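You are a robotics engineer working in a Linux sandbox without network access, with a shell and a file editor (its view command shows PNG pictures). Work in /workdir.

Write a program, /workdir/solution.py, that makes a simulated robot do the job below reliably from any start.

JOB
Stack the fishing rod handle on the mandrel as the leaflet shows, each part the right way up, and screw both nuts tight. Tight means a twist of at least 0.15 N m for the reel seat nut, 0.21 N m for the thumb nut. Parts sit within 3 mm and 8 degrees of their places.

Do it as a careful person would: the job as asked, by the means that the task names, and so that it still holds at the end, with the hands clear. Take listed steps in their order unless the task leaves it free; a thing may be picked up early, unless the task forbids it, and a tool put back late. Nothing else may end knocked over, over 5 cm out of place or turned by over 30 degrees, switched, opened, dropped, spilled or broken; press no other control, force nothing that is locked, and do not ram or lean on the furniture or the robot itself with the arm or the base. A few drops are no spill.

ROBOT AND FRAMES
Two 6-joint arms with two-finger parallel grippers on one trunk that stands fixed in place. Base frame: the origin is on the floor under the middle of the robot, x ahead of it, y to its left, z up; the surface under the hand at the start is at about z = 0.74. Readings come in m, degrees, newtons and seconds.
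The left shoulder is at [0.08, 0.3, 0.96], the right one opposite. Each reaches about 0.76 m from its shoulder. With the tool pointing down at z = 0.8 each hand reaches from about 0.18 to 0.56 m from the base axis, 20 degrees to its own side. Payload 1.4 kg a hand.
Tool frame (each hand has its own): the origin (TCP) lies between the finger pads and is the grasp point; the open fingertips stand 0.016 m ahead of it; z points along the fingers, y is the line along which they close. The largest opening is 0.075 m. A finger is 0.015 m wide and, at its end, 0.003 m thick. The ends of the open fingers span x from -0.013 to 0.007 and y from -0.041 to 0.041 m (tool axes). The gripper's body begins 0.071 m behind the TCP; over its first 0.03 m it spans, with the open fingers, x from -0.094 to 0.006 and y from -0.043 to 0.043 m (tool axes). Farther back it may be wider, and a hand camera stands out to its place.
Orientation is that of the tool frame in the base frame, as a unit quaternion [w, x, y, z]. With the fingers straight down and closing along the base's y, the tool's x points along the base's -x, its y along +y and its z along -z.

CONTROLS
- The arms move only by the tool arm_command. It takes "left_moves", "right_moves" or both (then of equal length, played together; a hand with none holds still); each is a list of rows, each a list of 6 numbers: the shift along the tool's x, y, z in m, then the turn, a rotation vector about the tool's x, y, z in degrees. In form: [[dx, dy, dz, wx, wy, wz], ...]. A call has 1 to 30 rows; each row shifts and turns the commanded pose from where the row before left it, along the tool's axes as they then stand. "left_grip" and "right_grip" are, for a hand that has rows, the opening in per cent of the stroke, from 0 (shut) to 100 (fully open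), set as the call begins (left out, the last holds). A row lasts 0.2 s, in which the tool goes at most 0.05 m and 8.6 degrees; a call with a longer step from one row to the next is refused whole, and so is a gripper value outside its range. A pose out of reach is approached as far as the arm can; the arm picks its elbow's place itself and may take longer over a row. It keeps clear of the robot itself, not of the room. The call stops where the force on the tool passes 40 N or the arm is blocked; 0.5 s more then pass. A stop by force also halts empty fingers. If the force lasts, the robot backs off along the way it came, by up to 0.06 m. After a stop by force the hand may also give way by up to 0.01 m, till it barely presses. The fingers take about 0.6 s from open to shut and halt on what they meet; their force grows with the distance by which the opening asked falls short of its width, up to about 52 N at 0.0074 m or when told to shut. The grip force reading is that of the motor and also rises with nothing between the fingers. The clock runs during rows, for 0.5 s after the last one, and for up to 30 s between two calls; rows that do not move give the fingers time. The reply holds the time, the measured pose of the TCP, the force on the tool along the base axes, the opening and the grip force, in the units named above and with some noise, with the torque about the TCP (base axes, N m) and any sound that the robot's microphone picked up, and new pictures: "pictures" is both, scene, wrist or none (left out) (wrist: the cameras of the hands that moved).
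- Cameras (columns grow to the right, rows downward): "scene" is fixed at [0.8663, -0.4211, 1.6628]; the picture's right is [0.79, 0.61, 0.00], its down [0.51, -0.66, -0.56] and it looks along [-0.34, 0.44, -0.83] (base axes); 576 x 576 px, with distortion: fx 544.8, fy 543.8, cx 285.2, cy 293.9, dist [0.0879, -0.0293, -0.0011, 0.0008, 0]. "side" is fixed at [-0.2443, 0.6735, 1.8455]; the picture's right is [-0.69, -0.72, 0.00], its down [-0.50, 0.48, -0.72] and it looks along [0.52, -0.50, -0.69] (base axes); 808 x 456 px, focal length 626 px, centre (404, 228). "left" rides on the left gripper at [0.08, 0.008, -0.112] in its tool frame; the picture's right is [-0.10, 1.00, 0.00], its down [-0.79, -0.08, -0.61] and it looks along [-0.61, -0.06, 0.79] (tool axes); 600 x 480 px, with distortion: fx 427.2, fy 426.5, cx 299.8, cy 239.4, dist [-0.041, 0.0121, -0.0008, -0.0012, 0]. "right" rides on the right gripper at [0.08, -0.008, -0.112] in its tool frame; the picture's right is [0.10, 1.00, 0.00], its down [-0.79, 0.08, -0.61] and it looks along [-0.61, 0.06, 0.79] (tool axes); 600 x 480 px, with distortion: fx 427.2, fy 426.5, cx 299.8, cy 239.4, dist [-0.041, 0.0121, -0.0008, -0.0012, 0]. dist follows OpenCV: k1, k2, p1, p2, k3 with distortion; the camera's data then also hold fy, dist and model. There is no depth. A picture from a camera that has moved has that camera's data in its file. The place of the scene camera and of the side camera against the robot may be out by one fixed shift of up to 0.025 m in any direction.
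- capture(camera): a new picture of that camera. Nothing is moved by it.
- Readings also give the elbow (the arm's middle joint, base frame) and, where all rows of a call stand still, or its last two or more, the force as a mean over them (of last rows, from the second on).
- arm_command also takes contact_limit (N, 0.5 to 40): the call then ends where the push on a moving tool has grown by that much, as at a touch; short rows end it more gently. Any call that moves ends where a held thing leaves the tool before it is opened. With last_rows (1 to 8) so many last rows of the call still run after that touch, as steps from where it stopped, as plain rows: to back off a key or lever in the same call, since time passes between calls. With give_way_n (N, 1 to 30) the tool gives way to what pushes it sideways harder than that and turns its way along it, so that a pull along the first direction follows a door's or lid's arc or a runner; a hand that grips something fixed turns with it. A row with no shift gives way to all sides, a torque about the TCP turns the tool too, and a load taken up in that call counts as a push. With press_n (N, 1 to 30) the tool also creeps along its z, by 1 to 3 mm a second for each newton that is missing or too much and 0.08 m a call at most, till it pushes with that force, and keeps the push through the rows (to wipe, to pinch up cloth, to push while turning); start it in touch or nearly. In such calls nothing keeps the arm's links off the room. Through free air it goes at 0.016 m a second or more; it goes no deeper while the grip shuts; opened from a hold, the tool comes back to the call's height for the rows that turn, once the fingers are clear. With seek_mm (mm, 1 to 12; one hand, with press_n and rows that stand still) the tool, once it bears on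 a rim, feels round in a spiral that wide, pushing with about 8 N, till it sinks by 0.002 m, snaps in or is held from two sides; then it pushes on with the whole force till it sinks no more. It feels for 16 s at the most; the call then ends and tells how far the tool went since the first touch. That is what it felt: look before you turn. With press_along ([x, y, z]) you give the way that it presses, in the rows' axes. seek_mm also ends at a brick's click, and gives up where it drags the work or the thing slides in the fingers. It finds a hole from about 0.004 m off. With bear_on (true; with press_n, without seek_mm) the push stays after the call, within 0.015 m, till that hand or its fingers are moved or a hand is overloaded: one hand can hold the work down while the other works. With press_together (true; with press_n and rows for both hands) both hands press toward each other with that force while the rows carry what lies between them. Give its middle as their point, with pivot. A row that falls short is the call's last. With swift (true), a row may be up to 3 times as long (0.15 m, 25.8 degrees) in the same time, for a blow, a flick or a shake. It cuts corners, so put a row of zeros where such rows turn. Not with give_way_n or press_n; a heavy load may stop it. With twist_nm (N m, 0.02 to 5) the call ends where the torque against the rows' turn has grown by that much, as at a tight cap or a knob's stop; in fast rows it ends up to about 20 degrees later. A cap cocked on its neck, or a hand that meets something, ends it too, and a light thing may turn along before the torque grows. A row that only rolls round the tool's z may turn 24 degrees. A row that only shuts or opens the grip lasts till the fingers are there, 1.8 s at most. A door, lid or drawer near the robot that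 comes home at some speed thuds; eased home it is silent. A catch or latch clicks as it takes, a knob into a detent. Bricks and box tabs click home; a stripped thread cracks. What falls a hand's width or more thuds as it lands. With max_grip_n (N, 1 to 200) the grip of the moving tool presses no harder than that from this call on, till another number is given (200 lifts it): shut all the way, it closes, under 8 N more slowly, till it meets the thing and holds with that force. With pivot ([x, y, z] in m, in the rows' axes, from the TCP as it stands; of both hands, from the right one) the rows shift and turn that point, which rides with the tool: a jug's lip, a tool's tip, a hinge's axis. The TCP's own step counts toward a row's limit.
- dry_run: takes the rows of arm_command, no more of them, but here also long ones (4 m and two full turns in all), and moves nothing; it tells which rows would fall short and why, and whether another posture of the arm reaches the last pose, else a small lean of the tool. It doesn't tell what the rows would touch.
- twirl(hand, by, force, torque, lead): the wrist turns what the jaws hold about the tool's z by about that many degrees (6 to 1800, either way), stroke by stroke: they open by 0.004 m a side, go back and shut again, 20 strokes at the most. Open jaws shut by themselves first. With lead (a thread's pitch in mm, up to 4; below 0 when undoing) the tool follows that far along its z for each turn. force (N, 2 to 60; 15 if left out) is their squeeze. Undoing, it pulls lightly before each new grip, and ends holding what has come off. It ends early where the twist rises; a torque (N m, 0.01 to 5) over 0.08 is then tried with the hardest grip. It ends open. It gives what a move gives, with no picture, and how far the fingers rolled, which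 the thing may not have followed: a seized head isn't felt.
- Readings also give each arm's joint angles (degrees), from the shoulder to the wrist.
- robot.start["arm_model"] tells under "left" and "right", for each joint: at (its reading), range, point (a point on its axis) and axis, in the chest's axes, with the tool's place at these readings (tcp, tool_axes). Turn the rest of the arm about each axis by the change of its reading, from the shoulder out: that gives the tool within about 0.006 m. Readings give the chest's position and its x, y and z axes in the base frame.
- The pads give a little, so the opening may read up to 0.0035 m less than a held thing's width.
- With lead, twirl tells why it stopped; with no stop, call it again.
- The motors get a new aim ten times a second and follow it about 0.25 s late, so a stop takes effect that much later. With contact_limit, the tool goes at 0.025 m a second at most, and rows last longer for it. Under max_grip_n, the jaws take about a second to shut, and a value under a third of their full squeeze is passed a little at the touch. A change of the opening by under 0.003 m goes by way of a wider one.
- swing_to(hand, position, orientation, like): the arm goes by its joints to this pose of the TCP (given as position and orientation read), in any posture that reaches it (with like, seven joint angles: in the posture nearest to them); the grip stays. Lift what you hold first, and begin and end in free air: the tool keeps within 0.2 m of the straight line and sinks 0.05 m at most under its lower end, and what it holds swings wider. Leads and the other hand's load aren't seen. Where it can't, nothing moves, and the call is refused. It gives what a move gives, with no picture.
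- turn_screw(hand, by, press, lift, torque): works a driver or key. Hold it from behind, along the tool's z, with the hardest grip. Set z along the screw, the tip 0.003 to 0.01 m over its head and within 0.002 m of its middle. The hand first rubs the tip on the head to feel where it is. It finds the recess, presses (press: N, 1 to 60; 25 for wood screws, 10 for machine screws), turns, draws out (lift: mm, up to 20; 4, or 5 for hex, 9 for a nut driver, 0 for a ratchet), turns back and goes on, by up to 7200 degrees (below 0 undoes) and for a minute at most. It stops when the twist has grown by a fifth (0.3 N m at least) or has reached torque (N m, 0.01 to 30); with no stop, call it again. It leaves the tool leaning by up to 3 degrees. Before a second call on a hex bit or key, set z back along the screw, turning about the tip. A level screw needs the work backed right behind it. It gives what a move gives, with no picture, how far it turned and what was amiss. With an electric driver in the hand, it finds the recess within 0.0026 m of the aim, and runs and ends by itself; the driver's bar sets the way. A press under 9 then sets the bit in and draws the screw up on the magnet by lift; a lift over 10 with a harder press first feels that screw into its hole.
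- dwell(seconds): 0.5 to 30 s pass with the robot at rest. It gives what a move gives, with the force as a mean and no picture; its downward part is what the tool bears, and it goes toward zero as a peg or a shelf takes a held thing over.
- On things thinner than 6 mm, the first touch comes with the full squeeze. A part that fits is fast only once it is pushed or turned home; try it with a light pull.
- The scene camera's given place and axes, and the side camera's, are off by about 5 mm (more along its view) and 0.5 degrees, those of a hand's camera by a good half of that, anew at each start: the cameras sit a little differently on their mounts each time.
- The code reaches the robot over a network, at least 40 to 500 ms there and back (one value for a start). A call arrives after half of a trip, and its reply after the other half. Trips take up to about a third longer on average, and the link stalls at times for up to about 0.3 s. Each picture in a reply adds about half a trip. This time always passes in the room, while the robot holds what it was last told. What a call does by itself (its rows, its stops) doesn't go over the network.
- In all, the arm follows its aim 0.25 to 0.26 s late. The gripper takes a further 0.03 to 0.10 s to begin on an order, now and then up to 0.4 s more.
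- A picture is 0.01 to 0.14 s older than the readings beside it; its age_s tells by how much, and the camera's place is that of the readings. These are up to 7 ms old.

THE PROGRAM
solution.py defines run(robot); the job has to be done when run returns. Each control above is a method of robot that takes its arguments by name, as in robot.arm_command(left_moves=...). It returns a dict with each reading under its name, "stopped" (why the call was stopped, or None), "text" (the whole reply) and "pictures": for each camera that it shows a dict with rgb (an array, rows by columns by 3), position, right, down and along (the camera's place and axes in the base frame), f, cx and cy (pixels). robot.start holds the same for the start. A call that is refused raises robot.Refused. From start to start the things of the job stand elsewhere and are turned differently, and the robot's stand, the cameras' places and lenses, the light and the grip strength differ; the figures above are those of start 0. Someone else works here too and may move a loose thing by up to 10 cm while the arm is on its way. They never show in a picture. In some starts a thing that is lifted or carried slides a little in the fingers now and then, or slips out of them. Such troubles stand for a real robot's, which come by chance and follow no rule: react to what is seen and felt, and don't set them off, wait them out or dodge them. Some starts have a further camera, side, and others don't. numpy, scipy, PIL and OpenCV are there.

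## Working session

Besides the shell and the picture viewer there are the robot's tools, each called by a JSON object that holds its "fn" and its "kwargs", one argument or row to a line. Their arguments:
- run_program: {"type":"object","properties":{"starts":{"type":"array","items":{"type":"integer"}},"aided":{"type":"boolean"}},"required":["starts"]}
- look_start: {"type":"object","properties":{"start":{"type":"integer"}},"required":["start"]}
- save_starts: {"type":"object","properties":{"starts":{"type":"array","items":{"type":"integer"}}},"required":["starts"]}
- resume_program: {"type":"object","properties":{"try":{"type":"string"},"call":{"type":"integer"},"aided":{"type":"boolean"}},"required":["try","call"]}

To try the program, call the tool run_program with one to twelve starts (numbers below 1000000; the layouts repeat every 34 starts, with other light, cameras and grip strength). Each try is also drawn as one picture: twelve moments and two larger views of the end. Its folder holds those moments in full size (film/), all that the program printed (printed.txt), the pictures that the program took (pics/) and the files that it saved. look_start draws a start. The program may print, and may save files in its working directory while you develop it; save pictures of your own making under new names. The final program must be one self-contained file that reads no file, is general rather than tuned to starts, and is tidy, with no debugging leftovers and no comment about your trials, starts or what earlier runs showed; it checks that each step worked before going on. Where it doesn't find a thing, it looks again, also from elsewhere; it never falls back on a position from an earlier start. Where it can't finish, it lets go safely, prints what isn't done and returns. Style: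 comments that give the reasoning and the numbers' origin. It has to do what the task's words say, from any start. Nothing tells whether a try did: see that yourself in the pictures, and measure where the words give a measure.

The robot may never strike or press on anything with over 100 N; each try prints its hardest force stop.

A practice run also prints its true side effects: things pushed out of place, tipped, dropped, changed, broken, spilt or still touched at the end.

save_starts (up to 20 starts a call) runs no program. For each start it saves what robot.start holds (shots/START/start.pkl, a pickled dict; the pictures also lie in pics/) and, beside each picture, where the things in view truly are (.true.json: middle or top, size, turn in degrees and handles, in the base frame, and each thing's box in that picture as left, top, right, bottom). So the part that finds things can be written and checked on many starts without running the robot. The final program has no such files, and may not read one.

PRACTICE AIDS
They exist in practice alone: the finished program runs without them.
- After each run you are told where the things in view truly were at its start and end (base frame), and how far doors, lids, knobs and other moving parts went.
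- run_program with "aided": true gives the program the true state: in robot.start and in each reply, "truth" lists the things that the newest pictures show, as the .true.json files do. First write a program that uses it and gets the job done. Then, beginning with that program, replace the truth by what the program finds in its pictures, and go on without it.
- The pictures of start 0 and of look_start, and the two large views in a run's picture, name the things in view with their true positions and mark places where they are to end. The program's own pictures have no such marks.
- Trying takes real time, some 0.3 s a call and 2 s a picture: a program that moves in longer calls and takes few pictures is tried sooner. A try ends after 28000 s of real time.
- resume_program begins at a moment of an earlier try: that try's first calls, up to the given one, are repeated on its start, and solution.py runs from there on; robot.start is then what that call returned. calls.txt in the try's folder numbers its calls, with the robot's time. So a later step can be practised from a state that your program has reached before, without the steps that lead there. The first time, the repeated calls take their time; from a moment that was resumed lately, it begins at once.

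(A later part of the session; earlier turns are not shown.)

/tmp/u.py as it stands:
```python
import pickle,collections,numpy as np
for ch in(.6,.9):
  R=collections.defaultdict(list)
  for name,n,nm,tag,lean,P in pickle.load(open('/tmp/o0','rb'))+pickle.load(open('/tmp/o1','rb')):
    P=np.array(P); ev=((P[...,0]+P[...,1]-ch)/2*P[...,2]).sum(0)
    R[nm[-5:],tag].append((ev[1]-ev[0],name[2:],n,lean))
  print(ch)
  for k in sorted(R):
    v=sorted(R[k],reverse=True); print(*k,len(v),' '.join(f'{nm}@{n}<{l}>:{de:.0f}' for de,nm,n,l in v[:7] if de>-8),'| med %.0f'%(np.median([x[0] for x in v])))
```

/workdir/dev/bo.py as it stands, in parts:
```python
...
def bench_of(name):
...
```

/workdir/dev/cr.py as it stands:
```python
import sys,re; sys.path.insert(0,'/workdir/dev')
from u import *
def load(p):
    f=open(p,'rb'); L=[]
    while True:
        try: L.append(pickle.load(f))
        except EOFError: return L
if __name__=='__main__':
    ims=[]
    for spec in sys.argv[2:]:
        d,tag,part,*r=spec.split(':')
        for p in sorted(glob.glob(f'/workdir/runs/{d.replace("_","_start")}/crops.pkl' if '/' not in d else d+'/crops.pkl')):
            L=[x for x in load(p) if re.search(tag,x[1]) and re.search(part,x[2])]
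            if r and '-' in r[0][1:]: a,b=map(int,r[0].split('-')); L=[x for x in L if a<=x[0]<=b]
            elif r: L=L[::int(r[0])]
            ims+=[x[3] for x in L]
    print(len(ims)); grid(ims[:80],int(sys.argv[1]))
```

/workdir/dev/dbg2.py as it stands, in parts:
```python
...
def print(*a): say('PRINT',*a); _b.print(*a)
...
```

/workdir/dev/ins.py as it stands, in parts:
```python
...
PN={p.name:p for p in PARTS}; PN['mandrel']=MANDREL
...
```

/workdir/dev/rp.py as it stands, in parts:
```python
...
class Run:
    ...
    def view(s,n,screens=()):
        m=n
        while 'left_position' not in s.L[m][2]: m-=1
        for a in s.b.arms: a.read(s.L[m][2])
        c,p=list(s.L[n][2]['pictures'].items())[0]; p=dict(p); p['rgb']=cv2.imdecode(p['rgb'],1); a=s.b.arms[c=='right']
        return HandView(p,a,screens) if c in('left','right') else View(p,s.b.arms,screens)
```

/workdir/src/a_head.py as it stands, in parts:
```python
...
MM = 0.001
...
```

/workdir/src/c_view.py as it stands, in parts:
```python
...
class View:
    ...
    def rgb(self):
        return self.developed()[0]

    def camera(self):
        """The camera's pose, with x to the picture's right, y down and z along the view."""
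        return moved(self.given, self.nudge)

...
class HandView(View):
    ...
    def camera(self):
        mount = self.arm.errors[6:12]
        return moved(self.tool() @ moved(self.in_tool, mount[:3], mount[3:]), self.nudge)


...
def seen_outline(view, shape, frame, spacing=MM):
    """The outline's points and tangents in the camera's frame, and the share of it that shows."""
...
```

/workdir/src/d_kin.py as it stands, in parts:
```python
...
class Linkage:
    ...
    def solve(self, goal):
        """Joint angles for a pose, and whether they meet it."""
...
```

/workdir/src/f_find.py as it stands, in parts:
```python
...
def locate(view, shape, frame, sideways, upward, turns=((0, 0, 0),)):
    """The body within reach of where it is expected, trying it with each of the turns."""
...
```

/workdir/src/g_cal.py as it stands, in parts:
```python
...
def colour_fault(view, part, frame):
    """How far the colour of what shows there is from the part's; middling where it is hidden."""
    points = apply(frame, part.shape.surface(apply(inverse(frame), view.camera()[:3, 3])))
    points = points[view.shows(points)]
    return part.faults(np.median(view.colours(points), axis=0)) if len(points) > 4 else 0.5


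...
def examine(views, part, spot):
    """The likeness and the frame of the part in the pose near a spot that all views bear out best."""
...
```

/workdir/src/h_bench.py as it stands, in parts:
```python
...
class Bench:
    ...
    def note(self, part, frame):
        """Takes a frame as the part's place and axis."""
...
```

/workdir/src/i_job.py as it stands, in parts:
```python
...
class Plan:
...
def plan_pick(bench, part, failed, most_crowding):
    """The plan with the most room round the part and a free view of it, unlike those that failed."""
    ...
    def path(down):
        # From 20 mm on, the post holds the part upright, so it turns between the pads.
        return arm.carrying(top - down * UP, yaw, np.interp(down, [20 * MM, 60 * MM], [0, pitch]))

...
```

{"fn": "run_program", "kwargs": {
  "starts": [42,46,47,27,29,31,56,57,58,59]
}}

```text
start 42: the program ran to its end; ended at 1097 s after 726 calls; force stops 0; side effects: none; picture: runs/038_start42/film.png
truly, at the start (base frame, m): butt cap middle [0.474, 0.261, 0.758], turned -108.0 degrees; dark burl ring middle [0.6, 0.356, 0.755], turned -108.0 degrees; cork ring middle [0.494, 0.322, 0.762], turned -108.0 degrees; green burl ring middle [0.559, 0.233, 0.755], turned -108.0 degrees; cork ring middle [0.514, 0.384, 0.762], turned -108.0 degrees; red burl ring middle [0.58, 0.294, 0.755], turned -108.0 degrees; trim ring middle [0.475, -0.191, 0.753], turned -121.0 degrees; reel seat middle [0.518, -0.294, 0.793], turned -121.0 degrees; wooden insert middle [0.405, 0.189, 0.759], turned -72.0 degrees; sliding hood middle [0.441, -0.247, 0.755], turned -121.0 degrees; cushion ring middle [0.557, -0.165, 0.759], turned -121.0 degrees; tapered foregrip middle [0.537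, 0.308, 0.764], turned -108.0 degrees; winding check middle [0.513, -0.215, 0.753], turned -121.0 degrees; clamp washer middle [0.509, -0.136, 0.758], turned -121.0 degrees; reel seat nut middle [0.555, -0.239, 0.754], turned -121.0 degrees; thumb nut middle [0.343, 0.064, 0.747], turned -76.0 degrees
truly, at the end (base frame, m): butt cap middle [0.5, 0.06, 0.773], turned -135.0 degrees; dark burl ring middle [0.5, 0.06, 0.788], turned -136.0 degrees; cork ring middle [0.5, 0.06, 0.845], turned -138.0 degrees; green burl ring middle [0.5, 0.06, 0.826], turned -134.0 degrees; cork ring middle [0.5, 0.06, 0.807], turned -137.0 degrees; red burl ring middle [0.5, 0.06, 0.864], turned -138.0 degrees; trim ring middle [0.5, 0.06, 0.875], turned -97.0 degrees; reel seat middle [0.5, 0.06, 0.923], turned -74.0 degrees; wooden insert middle [0.5, 0.059, 0.914], turned -81.0 degrees; sliding hood middle [0.5, 0.06, 0.939], turned -103.0 degrees; cushion ring middle [0.5, 0.06, 0.948], turned -51.0 degrees; tapered foregrip middle [0.5, 0.06, 0.982], turned -138.0 degrees; winding check middle [0.5, 0.06, 1.001], turned -100.0 degrees; clamp washer middle [0.5, 0.06, 1.006], turned -34.0 degrees; reel seat nut middle [0.5, 0.06, 0.955], turned -101.0 degrees; thumb nut middle [0.5, 0.06, 1.014], turned -171.0 degrees
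All parts are stacked and both nuts are tight.

start 46: the program ran to its end; ended at 1185 s after 820 calls; force stops 0; side effects: none; picture: runs/038_start46/film.png
truly, at the start (base frame, m): butt cap middle [0.535, 0.25, 0.758], turned -88.0 degrees; dark burl ring middle [0.62, 0.383, 0.755], turned -88.0 degrees; cork ring middle [0.533, 0.315, 0.762], turned -88.0 degrees; green burl ring middle [0.625, 0.253, 0.755], turned -88.0 degrees; cork ring middle [0.53, 0.38, 0.762], turned -88.0 degrees; red burl ring middle [0.623, 0.318, 0.755], turned -88.0 degrees; trim ring middle [0.403, -0.196, 0.753], turned -80.0 degrees; reel seat middle [0.503, -0.244, 0.793], turned -80.0 degrees; wooden insert middle [0.523, 0.179, 0.759], turned -97.0 degrees; sliding hood middle [0.414, -0.26, 0.755], turned -80.0 degrees; cushion ring middle [0.448, -0.122, 0.759], turned -80.0 degrees; tapered foregrip middle [0.578, 0.316, 0.764], turned -88.0 degrees; winding check middle [0.447, -0.188, 0.753], turned -80.0 degrees; clamp washer middle [0.392, -0.132, 0.758], turned -80.0 degrees; reel seat nut middle [0.495, -0.18, 0.754], turned -80.0 degrees; thumb nut middle [0.35, 0.089, 0.747], turned -93.0 degrees
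truly, at the end (base frame, m): butt cap middle [0.5, 0.06, 0.773], turned -104.0 degrees; dark burl ring middle [0.5, 0.06, 0.788], turned -137.0 degrees; cork ring middle [0.5, 0.06, 0.807], turned -120.0 degrees; green burl ring middle [0.5, 0.06, 0.826], turned -139.0 degrees; cork ring middle [0.5, 0.06, 0.845], turned -133.0 degrees; red burl ring middle [0.5, 0.06, 0.864], turned -139.0 degrees; trim ring middle [0.5, 0.06, 0.875], turned -59.0 degrees; reel seat middle [0.5, 0.06, 0.923], turned -67.0 degrees; wooden insert middle [0.5, 0.06, 0.914], turned -133.0 degrees; sliding hood middle [0.499, 0.059, 0.939], turned -69.0 degrees; tapered foregrip middle [0.5, 0.06, 0.982], turned -121.0 degrees; winding check middle [0.5, 0.06, 1.001], turned -32.0 degrees; clamp washer middle [0.5, 0.06, 1.007], turned -50.0 degrees; reel seat nut middle [0.5, 0.06, 0.955], turned -72.0 degrees; thumb nut middle [0.5, 0.06, 1.014], turned 167.0 degrees; fittings board middle [0.448, -0.188, 0.752], turned -80.0 degrees
reel seat nut: it isn't where it was
winding check: it left the fingers
All parts are stacked and both nuts are tight.

start 47: the program ran to its end; ended at 1622 s after 956 calls; force stops 0; side effects: none; picture: runs/038_start47/film.png
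truly, at the start (base frame, m): butt cap middle [0.57, 0.223, 0.758], turned -89.0 degrees; dark burl ring middle [0.659, 0.354, 0.755], turned -89.0 degrees; cork ring middle [0.569, 0.288, 0.762], turned -89.0 degrees; green burl ring middle [0.66, 0.224, 0.755], turned -89.0 degrees; cork ring middle [0.569, 0.353, 0.762], turned -89.0 degrees; red burl ring middle [0.659, 0.289, 0.755], turned -89.0 degrees; trim ring middle [0.4, -0.217, 0.753], turned -87.0 degrees; reel seat middle [0.493, -0.277, 0.793], turned -87.0 degrees; wooden insert middle [0.572, 0.144, 0.759], turned -118.0 degrees; sliding hood middle [0.403, -0.282, 0.755], turned -87.0 degrees; cushion ring middle [0.454, -0.149, 0.759], turned -87.0 degrees; tapered foregrip middle [0.614, 0.288, 0.764], turned -89.0 degrees; winding check middle [0.445, -0.215, 0.753], turned -87.0 degrees; clamp washer middle [0.397, -0.152, 0.758], turned -87.0 degrees; reel seat nut middle [0.493, -0.212, 0.754], turned -87.0 degrees; thumb nut middle [0.462, -0.074, 0.747], turned -97.0 degrees
truly, at the end (base frame, m): butt cap middle [0.5, 0.06, 0.773], turned -109.0 degrees; dark burl ring middle [0.5, 0.06, 0.788], turned -99.0 degrees; cork ring middle [0.5, 0.06, 0.807], turned -116.0 degrees; green burl ring middle [0.5, 0.06, 0.826], turned -123.0 degrees; cork ring middle [0.5, 0.06, 0.845], turned -123.0 degrees; red burl ring middle [0.5, 0.06, 0.864], turned -136.0 degrees; trim ring middle [0.5, 0.06, 0.875], turned 19.0 degrees; reel seat middle [0.5, 0.06, 0.923], turned -69.0 degrees; wooden insert middle [0.5, 0.061, 0.914], turned -155.0 degrees; sliding hood middle [0.5, 0.061, 0.939], turned -121.0 degrees; cushion ring middle [0.5, 0.061, 0.948], turned -88.0 degrees; tapered foregrip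 middle [0.5, 0.06, 0.982], turned -110.0 degrees; winding check middle [0.5, 0.06, 1.001], turned -68.0 degrees; clamp washer middle [0.5, 0.06, 1.006], turned -48.0 degrees; reel seat nut middle [0.5, 0.06, 0.955], turned -111.0 degrees; thumb nut middle [0.5, 0.06, 1.014], turned 170.0 degrees
trim ring: it isn't where it was
sliding hood: it left the fingers
cushion ring: it doesn't go on
All parts are stacked and both nuts are tight.

start 27: the program ran to its end; ended at 1234 s after 762 calls; force stops 0; side effects: none; picture: runs/038_start27/film.png
truly, at the start (base frame, m): butt cap middle [0.558, 0.231, 0.758], turned -68.0 degrees; dark burl ring middle [0.593, 0.385, 0.755], turned -68.0 degrees; cork ring middle [0.534, 0.291, 0.762], turned -68.0 degrees; green burl ring middle [0.642, 0.264, 0.755], turned -68.0 degrees; cork ring middle [0.51, 0.351, 0.762], turned -68.0 degrees; red burl ring middle [0.618, 0.325, 0.755], turned -68.0 degrees; trim ring middle [0.374, -0.205, 0.753], turned -96.0 degrees; reel seat middle [0.458, -0.278, 0.793], turned -96.0 degrees; wooden insert middle [0.375, 0.147, 0.759], turned -96.0 degrees; sliding hood middle [0.368, -0.269, 0.755], turned -96.0 degrees; cushion ring middle [0.437, -0.145, 0.759], turned -96.0 degrees; tapered foregrip middle [0.576, 0.308, 0.764], turned -68.0 degrees; winding check middle [0.419, -0.209, 0.753], turned -96.0 degrees; clamp washer middle [0.381, -0.14, 0.758], turned -96.0 degrees; reel seat nut middle [0.467, -0.213, 0.754], turned -96.0 degrees; thumb nut middle [0.363, -0.038, 0.747], turned -91.0 degrees
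truly, at the end (base frame, m): butt cap middle [0.5, 0.06, 0.773], turned -68.0 degrees; dark burl ring middle [0.5, 0.06, 0.788], turned -92.0 degrees; cork ring middle [0.5, 0.06, 0.807], turned -137.0 degrees; green burl ring middle [0.5, 0.06, 0.826], turned -101.0 degrees; cork ring middle [0.5, 0.06, 0.845], turned -101.0 degrees; red burl ring middle [0.5, 0.06, 0.864], turned -28.0 degrees; trim ring middle [0.5, 0.06, 0.875], turned -70.0 degrees; reel seat middle [0.5, 0.06, 0.923], turned -65.0 degrees; wooden insert middle [0.5, 0.059, 0.914], turned -105.0 degrees; sliding hood middle [0.5, 0.06, 0.939], turned -79.0 degrees; cushion ring middle [0.501, 0.06, 0.948], turned -57.0 degrees; tapered foregrip middle [0.5, 0.06, 0.982], turned -99.0 degrees; winding check middle [0.5, 0.06, 1.001], turned -70.0 degrees; clamp washer middle [0.5, 0.06, 1.006], turned -53.0 degrees; reel seat nut middle [0.5, 0.06, 0.955], turned -79.0 degrees; thumb nut middle [0.5, 0.06, 1.014], turned 162.0 degrees
cork ring: it isn't where it was
All parts are stacked and both nuts are tight.

start 29: the program ran to its end; ended at 1142 s after 772 calls; force stops 0; side effects: none; picture: runs/038_start29/film.png
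truly, at the start (base frame, m): butt cap middle [0.54, 0.25, 0.758], turned -91.0 degrees; dark burl ring middle [0.633, 0.378, 0.755], turned -91.0 degrees; cork ring middle [0.542, 0.315, 0.762], turned -91.0 degrees; green burl ring middle [0.63, 0.248, 0.755], turned -91.0 degrees; cork ring middle [0.543, 0.38, 0.762], turned -91.0 degrees; red burl ring middle [0.632, 0.313, 0.755], turned -91.0 degrees; trim ring middle [0.398, -0.2, 0.753], turned -90.0 degrees; reel seat middle [0.488, -0.264, 0.793], turned -90.0 degrees; wooden insert middle [0.444, 0.2, 0.759], turned -104.0 degrees; sliding hood middle [0.398, -0.265, 0.755], turned -90.0 degrees; cushion ring middle [0.455, -0.134, 0.759], turned -90.0 degrees; tapered foregrip middle [0.587, 0.314, 0.764], turned -91.0 degrees; winding check middle [0.443, -0.199, 0.753], turned -90.0 degrees; clamp washer middle [0.398, -0.135, 0.758], turned -90.0 degrees; reel seat nut middle [0.491, -0.199, 0.754], turned -90.0 degrees; thumb nut middle [0.466, -0.036, 0.747], turned -76.0 degrees
truly, at the end (base frame, m): butt cap middle [0.5, 0.06, 0.773], turned -124.0 degrees; dark burl ring middle [0.5, 0.06, 0.788], turned -137.0 degrees; cork ring middle [0.5, 0.06, 0.807], turned -123.0 degrees; green burl ring middle [0.5, 0.06, 0.826], turned -123.0 degrees; cork ring middle [0.5, 0.06, 0.845], turned -139.0 degrees; red burl ring middle [0.5, 0.06, 0.864], turned -139.0 degrees; trim ring middle [0.5, 0.06, 0.875], turned -69.0 degrees; reel seat middle [0.5, 0.06, 0.923], turned -67.0 degrees; wooden insert middle [0.5, 0.061, 0.914], turned -140.0 degrees; sliding hood middle [0.5, 0.06, 0.939], turned -87.0 degrees; cushion ring middle [0.5, 0.06, 0.948], turned -76.0 degrees; tapered foregrip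 middle [0.5, 0.06, 0.982], turned -135.0 degrees; winding check middle [0.5, 0.06, 1.001], turned -70.0 degrees; clamp washer middle [0.5, 0.06, 1.006], turned -53.0 degrees; reel seat nut middle [0.5, 0.06, 0.955], turned -101.0 degrees; thumb nut middle [0.5, 0.06, 1.014], turned 154.0 degrees
thumb nut: it left the fingers
All parts are stacked and both nuts are tight.

start 31: the program ran to its end; ended at 6681 s after 1975 calls; force stops 1, the hardest at 41 N; side effects: none; picture: runs/038_start31/film.png
truly, at the start (base frame, m): butt cap middle [0.375, 0.295, 0.758], turned -114.0 degrees; dark burl ring middle [0.511, 0.376, 0.755], turned -114.0 degrees; cork ring middle [0.402, 0.355, 0.762], turned -114.0 degrees; green burl ring middle [0.457, 0.258, 0.755], turned -114.0 degrees; cork ring middle [0.429, 0.414, 0.762], turned -114.0 degrees; red burl ring middle [0.484, 0.317, 0.755], turned -114.0 degrees; trim ring middle [0.384, -0.197, 0.753], turned -108.0 degrees; reel seat middle [0.45, -0.286, 0.793], turned -108.0 degrees; wooden insert middle [0.437, 0.167, 0.759], turned -95.0 degrees; sliding hood middle [0.364, -0.259, 0.755], turned -108.0 degrees; cushion ring middle [0.458, -0.152, 0.759], turned -108.0 degrees; tapered foregrip middle [0.443, 0.336, 0.764], turned -114.0 degrees; winding check middle [0.427, -0.21, 0.753], turned -108.0 degrees; clamp washer middle [0.403, -0.135, 0.758], turned -108.0 degrees; reel seat nut middle [0.472, -0.225, 0.754], turned -108.0 degrees; thumb nut middle [0.402, -0.028, 0.747], turned -106.0 degrees
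truly, at the end (base frame, m): butt cap middle [0.5, 0.06, 0.773], turned -142.0 degrees; dark burl ring middle [0.5, 0.06, 0.788], turned -142.0 degrees; cork ring middle [0.501, 0.06, 0.807], turned -151.0 degrees; green burl ring middle [0.5, 0.06, 0.826], turned -137.0 degrees; cork ring middle [0.5, 0.06, 0.845], turned -162.0 degrees; red burl ring middle [0.5, 0.06, 0.864], turned -137.0 degrees; trim ring middle [0.5, 0.06, 0.874], turned -86.0 degrees; reel seat middle [0.5, 0.061, 0.922], turned -65.0 degrees; wooden insert middle [0.218, 0.209, 0.751], turned -117.0 degrees; sliding hood middle [0.5, 0.06, 0.901], turned -65.0 degrees; cushion ring middle [0.458, -0.152, 0.759], turned -108.0 degrees; tapered foregrip middle [0.443, 0.336, 0.764], turned -114.0 degrees; winding check middle [0.427, -0.21, 0.753], turned -108.0 degrees; clamp washer middle [0.403, -0.135, 0.758], turned -108.0 degrees; reel seat nut middle [0.472, -0.225, 0.754], turned -108.0 degrees; thumb nut middle [0.402, -0.028, 0.747], turned -106.0 degrees
dark burl ring: it left the fingers
dark burl ring: it isn't on the rod
wooden insert: it left the fingers
sliding hood: it stands elsewhere than planned
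sliding hood: it isn't where it was
sliding hood: it isn't on the rod
sliding hood: it is the other way round
sliding hood: it isn't where it was
sliding hood: it isn't where it was
sliding hood: it isn't where it was
sliding hood: it isn't where it was
sliding hood: it isn't where it was
Stopped: no sliding hood is in sight. Not done: sliding hood, cushion ring, reel seat nut, tapered foregrip, winding check, clamp washer, thumb nut.

start 56: the program ran to its end; ended at 1987 s after 982 calls; force stops 0; side effects: none; picture: runs/038_start56/film.png
truly, at the start (base frame, m): butt cap middle [0.477, 0.29, 0.758], turned -65.0 degrees; dark burl ring middle [0.505, 0.446, 0.755], turned -65.0 degrees; cork ring middle [0.45, 0.349, 0.762], turned -65.0 degrees; green burl ring middle [0.559, 0.328, 0.755], turned -65.0 degrees; cork ring middle [0.423, 0.409, 0.762], turned -65.0 degrees; red burl ring middle [0.532, 0.387, 0.755], turned -65.0 degrees; trim ring middle [0.47, -0.156, 0.753], turned -101.0 degrees; reel seat middle [0.546, -0.237, 0.793], turned -101.0 degrees; wooden insert middle [0.469, 0.2, 0.759], turned -123.0 degrees; sliding hood middle [0.457, -0.219, 0.755], turned -101.0 degrees; cushion ring middle [0.539, -0.103, 0.759], turned -101.0 degrees; tapered foregrip middle [0.491, 0.368, 0.764], turned -65.0 degrees; winding check middle [0.514, -0.165, 0.753], turned -101.0 degrees; clamp washer middle [0.483, -0.092, 0.758], turned -101.0 degrees; reel seat nut middle [0.561, -0.174, 0.754], turned -101.0 degrees; thumb nut middle [0.593, 0.012, 0.747], turned -75.0 degrees
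truly, at the end (base frame, m): butt cap middle [0.55, 0.11, 0.773], turned -86.0 degrees; dark burl ring middle [0.55, 0.11, 0.788], turned -91.0 degrees; cork ring middle [0.55, 0.11, 0.807], turned -94.0 degrees; green burl ring middle [0.55, 0.11, 0.826], turned -94.0 degrees; cork ring middle [0.549, 0.11, 0.845], turned -103.0 degrees; red burl ring middle [0.55, 0.11, 0.864], turned -22.0 degrees; trim ring middle [0.55, 0.11, 0.875], turned -64.0 degrees; reel seat middle [0.55, 0.11, 0.923], turned -40.0 degrees; wooden insert middle [0.549, 0.11, 0.914], turned -134.0 degrees; sliding hood middle [0.549, 0.11, 0.939], turned -47.0 degrees; cushion ring middle [0.549, 0.11, 0.948], turned -124.0 degrees; tapered foregrip middle [0.55, 0.11, 0.982], turned -129.0 degrees; winding check middle [0.55, 0.11, 1.001], turned -54.0 degrees; clamp washer middle [0.55, 0.11, 1.007], turned -109.0 degrees; reel seat nut middle [0.55, 0.11, 0.955], turned -82.0 degrees; thumb nut middle [0.55, 0.11, 1.014], turned 169.0 degrees
reel seat nut: it left the fingers
tapered foregrip: it isn't where it was
All parts are stacked and both nuts are tight.

start 57: the program ran to its end; ended at 1455 s after 793 calls; force stops 0; side effects: none; picture: runs/038_start57/film.png
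truly, at the start (base frame, m): butt cap middle [0.45, 0.272, 0.758], turned -91.0 degrees; dark burl ring middle [0.542, 0.401, 0.755], turned -91.0 degrees; cork ring middle [0.451, 0.337, 0.762], turned -91.0 degrees; green burl ring middle [0.54, 0.271, 0.755], turned -91.0 degrees; cork ring middle [0.452, 0.402, 0.762], turned -91.0 degrees; red burl ring middle [0.541, 0.336, 0.755], turned -91.0 degrees; trim ring middle [0.458, -0.207, 0.753], turned -110.0 degrees; reel seat middle [0.521, -0.298, 0.793], turned -110.0 degrees; wooden insert middle [0.366, 0.095, 0.759], turned -57.0 degrees; sliding hood middle [0.436, -0.268, 0.755], turned -110.0 degrees; cushion ring middle [0.534, -0.165, 0.759], turned -110.0 degrees; tapered foregrip middle [0.496, 0.337, 0.764], turned -91.0 degrees; winding check middle [0.501, -0.222, 0.753], turned -110.0 degrees; clamp washer middle [0.48, -0.146, 0.758], turned -110.0 degrees; reel seat nut middle [0.546, -0.238, 0.754], turned -110.0 degrees; thumb nut middle [0.398, -0.01, 0.747], turned -91.0 degrees
truly, at the end (base frame, m): butt cap middle [0.5, 0.06, 0.773], turned -124.0 degrees; dark burl ring middle [0.5, 0.06, 0.788], turned -138.0 degrees; cork ring middle [0.5, 0.06, 0.845], turned -126.0 degrees; green burl ring middle [0.5, 0.06, 0.826], turned -121.0 degrees; cork ring middle [0.5, 0.06, 0.807], turned -133.0 degrees; red burl ring middle [0.5, 0.06, 0.864], turned -136.0 degrees; trim ring middle [0.501, 0.06, 0.875], turned -82.0 degrees; reel seat middle [0.501, 0.06, 0.923], turned -67.0 degrees; wooden insert middle [0.501, 0.06, 0.914], turned -63.0 degrees; sliding hood middle [0.501, 0.06, 0.939], turned -74.0 degrees; cushion ring middle [0.5, 0.06, 0.948], turned -55.0 degrees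; tapered foregrip middle [0.5, 0.06, 0.982], turned -133.0 degrees; winding check middle [0.5, 0.06, 1.001], turned -58.0 degrees; clamp washer middle [0.5, 0.06, 1.007], turned -49.0 degrees; reel seat nut middle [0.501, 0.06, 0.955], turned -79.0 degrees; thumb nut middle [0.5, 0.06, 1.014], turned 175.0 degrees
winding check: it left the fingers
thumb nut: it left the fingers
All parts are stacked and both nuts are tight.

start 58: the program ran to its end; ended at 1267 s after 801 calls; force stops 0; side effects: none; picture: runs/038_start58/film.png
truly, at the start (base frame, m): butt cap middle [0.326, 0.261, 0.758], turned -109.0 degrees; dark burl ring middle [0.454, 0.354, 0.755], turned -109.0 degrees; cork ring middle [0.348, 0.322, 0.762], turned -109.0 degrees; green burl ring middle [0.411, 0.231, 0.755], turned -109.0 degrees; cork ring middle [0.369, 0.384, 0.762], turned -109.0 degrees; red burl ring middle [0.433, 0.293, 0.755], turned -109.0 degrees; trim ring middle [0.425, -0.239, 0.753], turned -62.0 degrees; reel seat middle [0.535, -0.254, 0.793], turned -62.0 degrees; wooden insert middle [0.357, 0.115, 0.759], turned -55.0 degrees; sliding hood middle [0.455, -0.296, 0.755], turned -62.0 degrees; cushion ring middle [0.445, -0.154, 0.759], turned -62.0 degrees; tapered foregrip middle [0.39, 0.308, 0.764], turned -109.0 degrees; winding check middle [0.465, -0.218, 0.753], turned -62.0 degrees; clamp washer middle [0.395, -0.181, 0.758], turned -62.0 degrees; reel seat nut middle [0.507, -0.195, 0.754], turned -62.0 degrees; thumb nut middle [0.382, -0.022, 0.747], turned -118.0 degrees
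truly, at the end (base frame, m): butt cap middle [0.5, 0.06, 0.773], turned 160.0 degrees; dark burl ring middle [0.5, 0.06, 0.788], turned -147.0 degrees; cork ring middle [0.5, 0.06, 0.807], turned -102.0 degrees; green burl ring middle [0.5, 0.06, 0.826], turned 150.0 degrees; cork ring middle [0.5, 0.06, 0.845], turned -163.0 degrees; red burl ring middle [0.5, 0.06, 0.864], turned 140.0 degrees; trim ring middle [0.501, 0.06, 0.875], turned 50.0 degrees; reel seat middle [0.501, 0.06, 0.923], turned -31.0 degrees; wooden insert middle [0.501, 0.06, 0.914], turned -61.0 degrees; sliding hood middle [0.5, 0.06, 0.939], turned -39.0 degrees; cushion ring middle [0.501, 0.06, 0.948], turned -122.0 degrees; tapered foregrip middle [0.5, 0.06, 0.982], turned -139.0 degrees; winding check middle [0.5, 0.059, 1.001], turned -33.0 degrees; clamp washer middle [0.5, 0.06, 1.007], turned -48.0 degrees; reel seat nut middle [0.501, 0.06, 0.955], turned -60.0 degrees; thumb nut middle [0.5, 0.06, 1.014], turned 139.0 degrees
green burl ring: it left the fingers
trim ring: it isn't where it was
All parts are stacked and both nuts are tight.

start 59: the program ran to its end; ended at 1192 s after 766 calls; force stops 0; side effects: none; picture: runs/038_start59/film.png
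truly, at the start (base frame, m): butt cap middle [0.39, 0.262, 0.758], turned -99.0 degrees; dark burl ring middle [0.499, 0.377, 0.755], turned -99.0 degrees; cork ring middle [0.4, 0.326, 0.762], turned -99.0 degrees; green burl ring middle [0.479, 0.248, 0.755], turned -99.0 degrees; cork ring middle [0.41, 0.39, 0.762], turned -99.0 degrees; red burl ring middle [0.489, 0.312, 0.755], turned -99.0 degrees; trim ring middle [0.396, -0.19, 0.753], turned -94.0 degrees; reel seat middle [0.482, -0.261, 0.793], turned -94.0 degrees; wooden insert middle [0.375, 0.055, 0.759], turned -106.0 degrees; sliding hood middle [0.392, -0.255, 0.755], turned -94.0 degrees; cushion ring middle [0.457, -0.129, 0.759], turned -94.0 degrees; tapered foregrip middle [0.445, 0.319, 0.764], turned -99.0 degrees; winding check middle [0.441, -0.193, 0.753], turned -94.0 degrees; clamp washer middle [0.4, -0.125, 0.758], turned -94.0 degrees; reel seat nut middle [0.489, -0.196, 0.754], turned -94.0 degrees; thumb nut middle [0.429, -0.036, 0.747], turned -105.0 degrees
truly, at the end (base frame, m): butt cap middle [0.5, 0.06, 0.773], turned -126.0 degrees; dark burl ring middle [0.5, 0.06, 0.788], turned -139.0 degrees; cork ring middle [0.5, 0.06, 0.807], turned -136.0 degrees; green burl ring middle [0.5, 0.06, 0.826], turned -137.0 degrees; cork ring middle [0.5, 0.06, 0.845], turned -137.0 degrees; red burl ring middle [0.5, 0.06, 0.864], turned 148.0 degrees; trim ring middle [0.5, 0.06, 0.875], turned -71.0 degrees; reel seat middle [0.5, 0.06, 0.923], turned -67.0 degrees; wooden insert middle [0.501, 0.06, 0.914], turned -28.0 degrees; sliding hood middle [0.501, 0.06, 0.939], turned -73.0 degrees; cushion ring middle [0.5, 0.06, 0.948], turned -35.0 degrees; tapered foregrip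 middle [0.5, 0.06, 0.982], turned -133.0 degrees; winding check middle [0.5, 0.06, 1.001], turned -69.0 degrees; clamp washer middle [0.5, 0.06, 1.007], turned -52.0 degrees; reel seat nut middle [0.5, 0.06, 0.955], turned -88.0 degrees; thumb nut middle [0.5, 0.06, 1.014], turned 177.0 degrees
wooden insert: it left the fingers
wooden insert: it isn't on the rod
All parts are stacked and both nuts are tight.
```

```bash
cd /workdir; cp -r src src_038; W=230 python3 dev/ev.py '038_*' | grep -v "^ I63"; awk '/^== /{on=($2=="wooden")} on' runs/038_start31/out.txt | grep -E "^(home|arriv|inspect|PRINT|measure|slide)|left the tool" | cut -c1-170; echo; cat runs/03[678]_*/out.txt | grep "^home" | sed -E 's/\[.*\]//' | awk '{n=$2$3; s=$(NF-1)-0.2*$NF; if(NF==6)n=n$4; a[n]=a[n]" "int(s*100)} END{for(k in a)print k,a[k]}' | while read k r; do echo $k $(echo $r | tr ' ' '\n' | sort -n | head -9) .. $(echo $r | tr ' ' '\n' | sort -n | tail -1); done; python3 dev/cr.py 9 038_31:home:insert:1-900 038_31:.:hood:1-440 038_59:home:insert:1-900
```

```text
# 038_start27
cork ring@122 l0/52 !124isn't where was I139:.73(573,268,0) l48/52
# 038_start29
thumb nut@600 r6/52 !611left f. I623:.72(452,-29,0) r36/49
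# 038_start31
burl ring@92 l-6/52 !101left f. !109isn't on rod I121:.78(435,91,0) l24/52
en insert@313 l0/52 !324left f. I344:.19(220,203,96) I350:.09(358,-217,94) I356:-0.07(445,156,55) I362:.09(459,269,55) I368:.26(443,-298,95)
ding hood@368 r18/52 !373stands elsewhere r-42/52 !375isn't where was I392:.76(421,-260,0) r-12/52 !429isn't on rod I445:.49(213,220,63) I451:.28(450,-302,58) I457:.38(337,-277,110) I463:.35(356,-195,90) I469:.12(476,272,44) I475:
# 038_start42
# 038_start46
 seat nut@400 r0/52 !405isn't where was I417:.67(440,-249,0) r-24/52
ing check@602 r0/52 !617left f. I629:.76(437,-188,0) r-30/52
# 038_start47
trim ring@244 r0/52 !249isn't where was I264:.82(405,-243,0) r-72/52
ding hood@362 r0/52 !375left f. I390:.77(410,-276,0) r30/52
hion ring@430 r-18/52 !532doesn't go on r12/52p4
# 038_start56
trim ring@230 r0/52p4 I254:.78(340,-59,0) l0/52
reel seat@279 r0/52p4 I303:.72(340,-60,0) l0/52
ding hood@368 r0/52p4 I393:.36(456,419,95) I399:.34(429,-242,99) I405:.70(340,-59,0) l0/52
 seat nut@508 r0/52p4 I532:.30(470,410,97) I538:.62(339,-61,0) l0/52 !548left f. I560:.64(460,123,0) l6/52
 foregrip@714 l0/52 !716isn't where was I729:.80(453,416,0) l24/52
ing check@754 r0/52p4 I780:-0.22(462,404,63) I786:.76(340,-59,0) l0/52
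# 038_start57
ing check@534 r0/52 !558left f. I573:.35(521,-295,90) I579:.41(559,-259,117) I585:.06(526,430,42) I589:.42(492,55,28) I595:.16(556,376,40)
thumb nut@616 r0/52 !626left f. I638:.80(395,-10,0) l0/52
# 038_start58
burl ring@140 l0/52 !149left f. I163:.77(428,97,0) l42/49
trim ring@242 r0/52 !247isn't where was I260:.84(467,-263,0) r-84/52
# 038_start59
en insert@263 l0/52 !273left f. !280isn't on rod I291:.75(420,41,0) r-6/52
  #324 arm t510/999 L16 [ 496.7   65.5 1084.5] F[-0.4  0.8 -0.4] Tz-0.03 g0.0/34 heard: thud stopped in row 16 (left hand): the held thing left the tool; the commanded po
PRINT wooden insert: it left the fingers
home wooden insert 0.62 [-5.7  1.4  3.3] 1.0
arrivals [220. 210.]0.87 [ 380. -204.]0.28 [432. 172.]0.25 [464. 266.]0.24 [ 446. -290.]0.21
inspect 2 0.19 [219.6 202.6 752.3] [-8.9 -4.5 -1.1] 739.3 []
inspect 3 0.09 [ 358.  -216.9  749.3] [ 3.6  9.3 -0.7] 737.0 []
inspect 3 -0.07 [445.1 156.3 763.7] [-1.9 -7.9  5.8] 743.7 []
inspect 3 0.09 [459.1 269.1 761.9] [ 7.5 -3.5  5.7] 742.1 []
inspect 3 0.26 [ 442.7 -297.9  754.6] [-3.  -9.5 -0.8] 742.2 []

redburlring 70 72 72 72 73 73 74 74 74 .. 84
reelseatnut 57 59 60 61 61 61 62 63 63 .. 71
trimring 63 64 64 64 66 66 66 67 67 .. 75
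greenburlring 71 75 75 76 77 77 78 78 78 .. 84
darkburlring -9 20 67 70 73 74 74 75 75 .. 83
windingcheck 70 71 72 72 74 74 74 74 75 .. 79
clampwasher 56 59 59 59 60 61 61 62 63 .. 72
thumbnut 65 69 70 71 72 74 74 75 75 .. 80
taperedforegrip 68 74 76 76 76 77 78 80 80 .. 87
cushionring 60 63 65 66 66 67 68 68 69 .. 81
reelseat 79 81 82 82 83 84 84 84 84 .. 93
corkring 0 5 7 18 72 73 73 74 75 .. 89
buttcap -3 5 8 22 71 71 71 72 72 .. 83
slidinghood 10 30 59 62 63 63 64 65 65 .. 76
woodeninsert 12 25 37 39 42 75 76 78 78 .. 84
18
```

View /tmp/a.png

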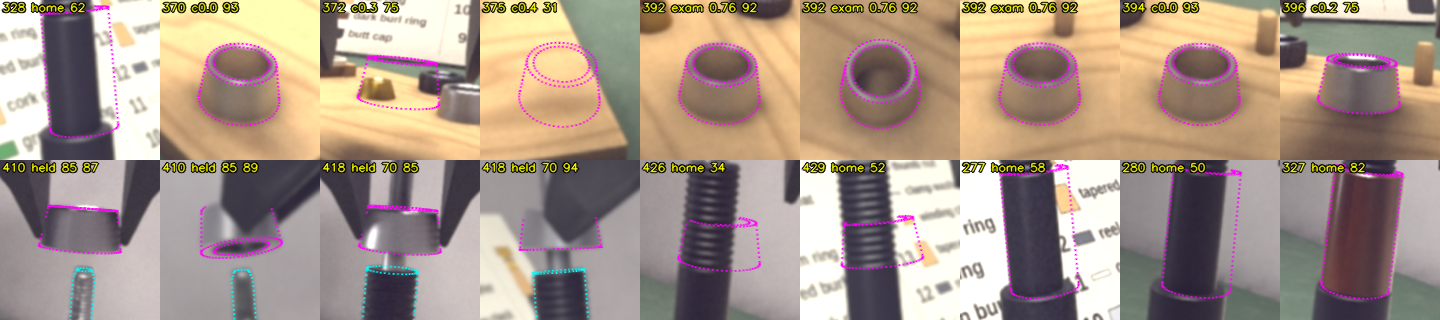

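```bash
cd /workdir && cat > /tmp/t.py <<'E'
import sys; sys.path.insert(0,'/workdir/dev')
from bo import *
r=Run('038_31'); p=PN['wooden insert']; ns=[i for i in range(335,345) if r.L[i][0]=='capture']; print(ns)
V=[r.view(n) for n in ns[-2:]]; s,f=examine(V,p,np.array([.22,.21,.749])); print(s,f[:3,2])
ims=[]
for v in V:
    z=locate(v,p.shape,f,2*MM,2*MM); print(v.camera()[:3,3],z.score,z.exactness,seen_outline(v,p.shape,z.frame)[2],colour_fault(v,p,z.frame))
    ims.append(np.uint8(v.rgb[...,::-1]))
cv2.imwrite('/tmp/b.png',cv2.resize(np.hstack(ims),None,fx=.7,fy=.7))
b=bench_of('038_31'); b.note(p,f)
try: plan_pick(b,p,[],8)
except Trouble as t: print(t)
E
OMP_NUM_THREADS=1 python3 /tmp/t.py; awk '/^== /{on=($2=="cushion")} on' runs/038_start47/out.txt | grep -E "^(PRINT|measure|slide|plan)" | sed -E 's/^measure \[([^]]*)\] \[[^]]*\]/\nM \1/; s/^slide [^ ]* ([^ ]*) [^ ]* (.) .*/\1/; s/ +/ /g' | tr '\n' ' ' | sed 's/ M /\nM /g' | cut -c1-170; python3 dev/cr.py 10 038_47:held:cushion:430-560
```

```text
[336, 337, 341, 344]
0.18747850614214903 [-0.885 -0.452 -0.109]
[0.086 0.19  0.929] 0.0 0.0 0.0 0.5
[0.155 0.405 0.932] 0.5987864989716427 0.21779182282373072 0.624 0.5
038_31 trays 5s [([0.424, -0.211], 72), ([0.442, 0.335], 66)]
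    plan left 29 66 -10 84 0.0
plan right 3 -18 52 0 1.15 
M 86.7 89.2 98.8 54.5 77.4 [-3.8 -0.8 1. ] [-3.3 3.7 -0. ] 
M 87. 86.2 88.5 51.1 66.6 [-3.6 -2.7 -1. ] [-1.1 -0.4 0. ] 
M 85.1 89.5 83.5 56.3 74.6 [0.1 0.6 0.4] [ 0.2 -0. -0. ] 7.5 13.0 48.1 
M 87. 90.9 74.8 48. 56.3 [-2.6 -2. -0.4] [-0.6 1.3 0. ] 1.8 3.0 3.6 3.0 
M 82.8 91. 60.3 71.7 64.7 [-0.5 0.8 2.6] [ 0.4 -0.3 -0. ] 0.5 0.5 0.6 0.6 
M 77.5 81.8 64.2 61.2 64.9 [ 3.4 0.5 -1.7] [-7.2 7.2 0.2] 
M 78. 88.8 53.9 60.9 53.9 [-0.1 1.2 0.6] [ 0.8 -0.2 0. ] 0.7 0.8 1.1 1.1 
M 87.6 83.2 66.1 72.5 69.8 [ 2.7 -0.7 0.3] [-0.1 0.7 0. ] 
M 89.7 90.3 71.8 61.1 72.9 [2. 0.3 1.3] [ 6.5 -7.6 -0.1] 
M 90.4 86.1 77.4 60.1 71.1 [-3.3 -3.7 0.7] [-1.6 -1.4 0. ] -0.7 -1.0 -0.3 0.1 PRINT cushion ring: it doesn't go on plan right 33 12 52 0 3.91 
M 84.8 90.1 93.6 66.5 78.8 [ 0.3 -2.9 0.6] [-8.2 2.9 0.2] 
M 86.1 87.7 90.3 77.3 84.5 [1.6 1.9 0. ] [ 0. -0.1 -0. ] 7.4 13.2 46.9 
M 87.6 91.1 82.9 65.5 74.8 [-0. -0.7 0.3] [ 0.5 -1.4 0. ] 2.3 13.6 16.5 
24
```

View /tmp/b.png

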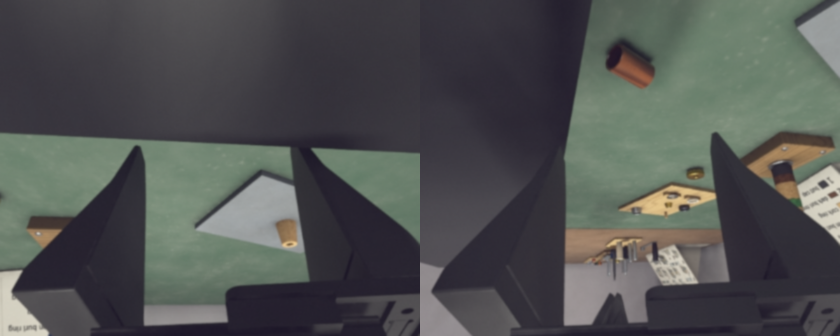

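View /tmp/a.png

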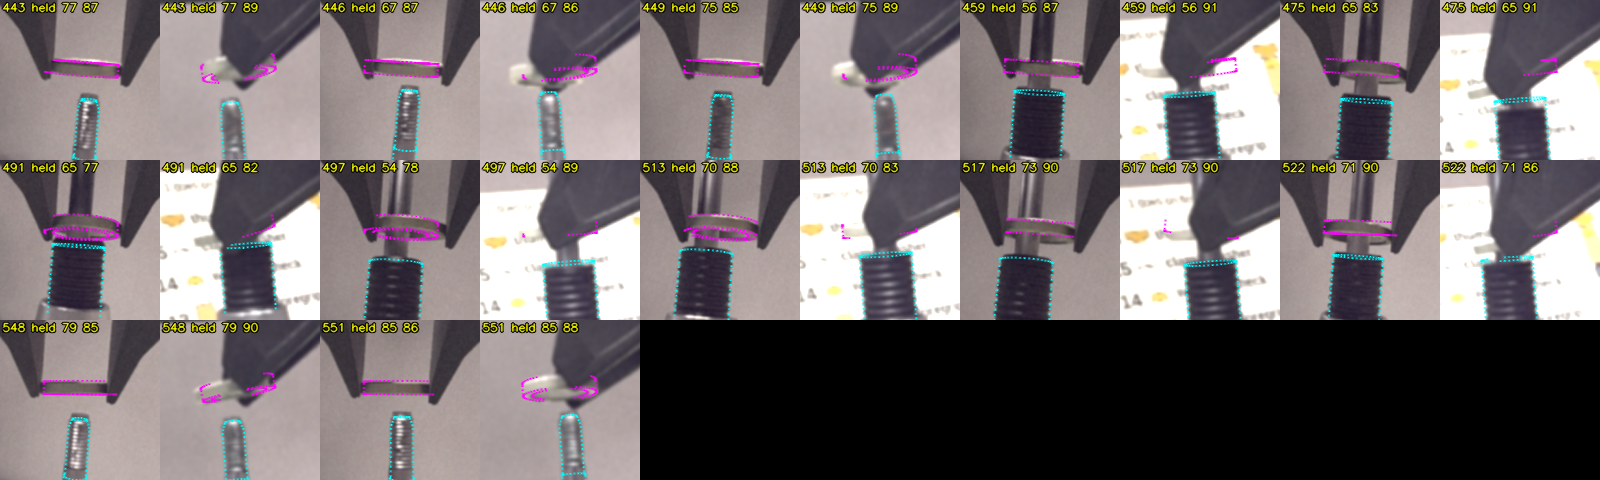

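```bash
cd /workdir && cat > /tmp/t.py <<'E'
import sys; sys.path.insert(0,'/workdir/dev')
from rp import *
r=Run('038_31'); A=[];b=[]
for n,px in((341,(210,143)),(344,(578-420,75))):
    v=r.view(n); C=v.camera(); d=C[:3,:3]@np.r_[(np.array(px)/.7-v.centre)/v.focal,1]; A.append([d[2],-d[0]]); b.append(d[2]*C[0,3]-d[0]*C[2,3])
print(np.linalg.solve(A,b))
E
OMP_NUM_THREADS=1 python3 /tmp/t.py; grep -B3 -E "force" runs/038_start31/out.txt | cut -c1-200 | head -8
```

```text
[0.163 0.859]
sight 0.65 0.45 [-1.8  2.1  2.9]
  #1249 arm t3820/5359 L7 [534.8 128.5 769.8] F[-0.9  9.8 14.9] Tz-0.29 g42.1/1
  #1250 arm t3821/5359 L1 [534.1 126.9 768.1] F[-3.4 18.5 25.4] Tz-0.57 g42.3/2
  #1251 arm t3822/5360 L1 [535.  129.5 770.8] F[1.7 4.2 5.3] Tz-0.07 g41.8/0 stopped in row 1 (left hand): the force on the tool passed its limit at 41 N (the readings are from after the stop); the co
```

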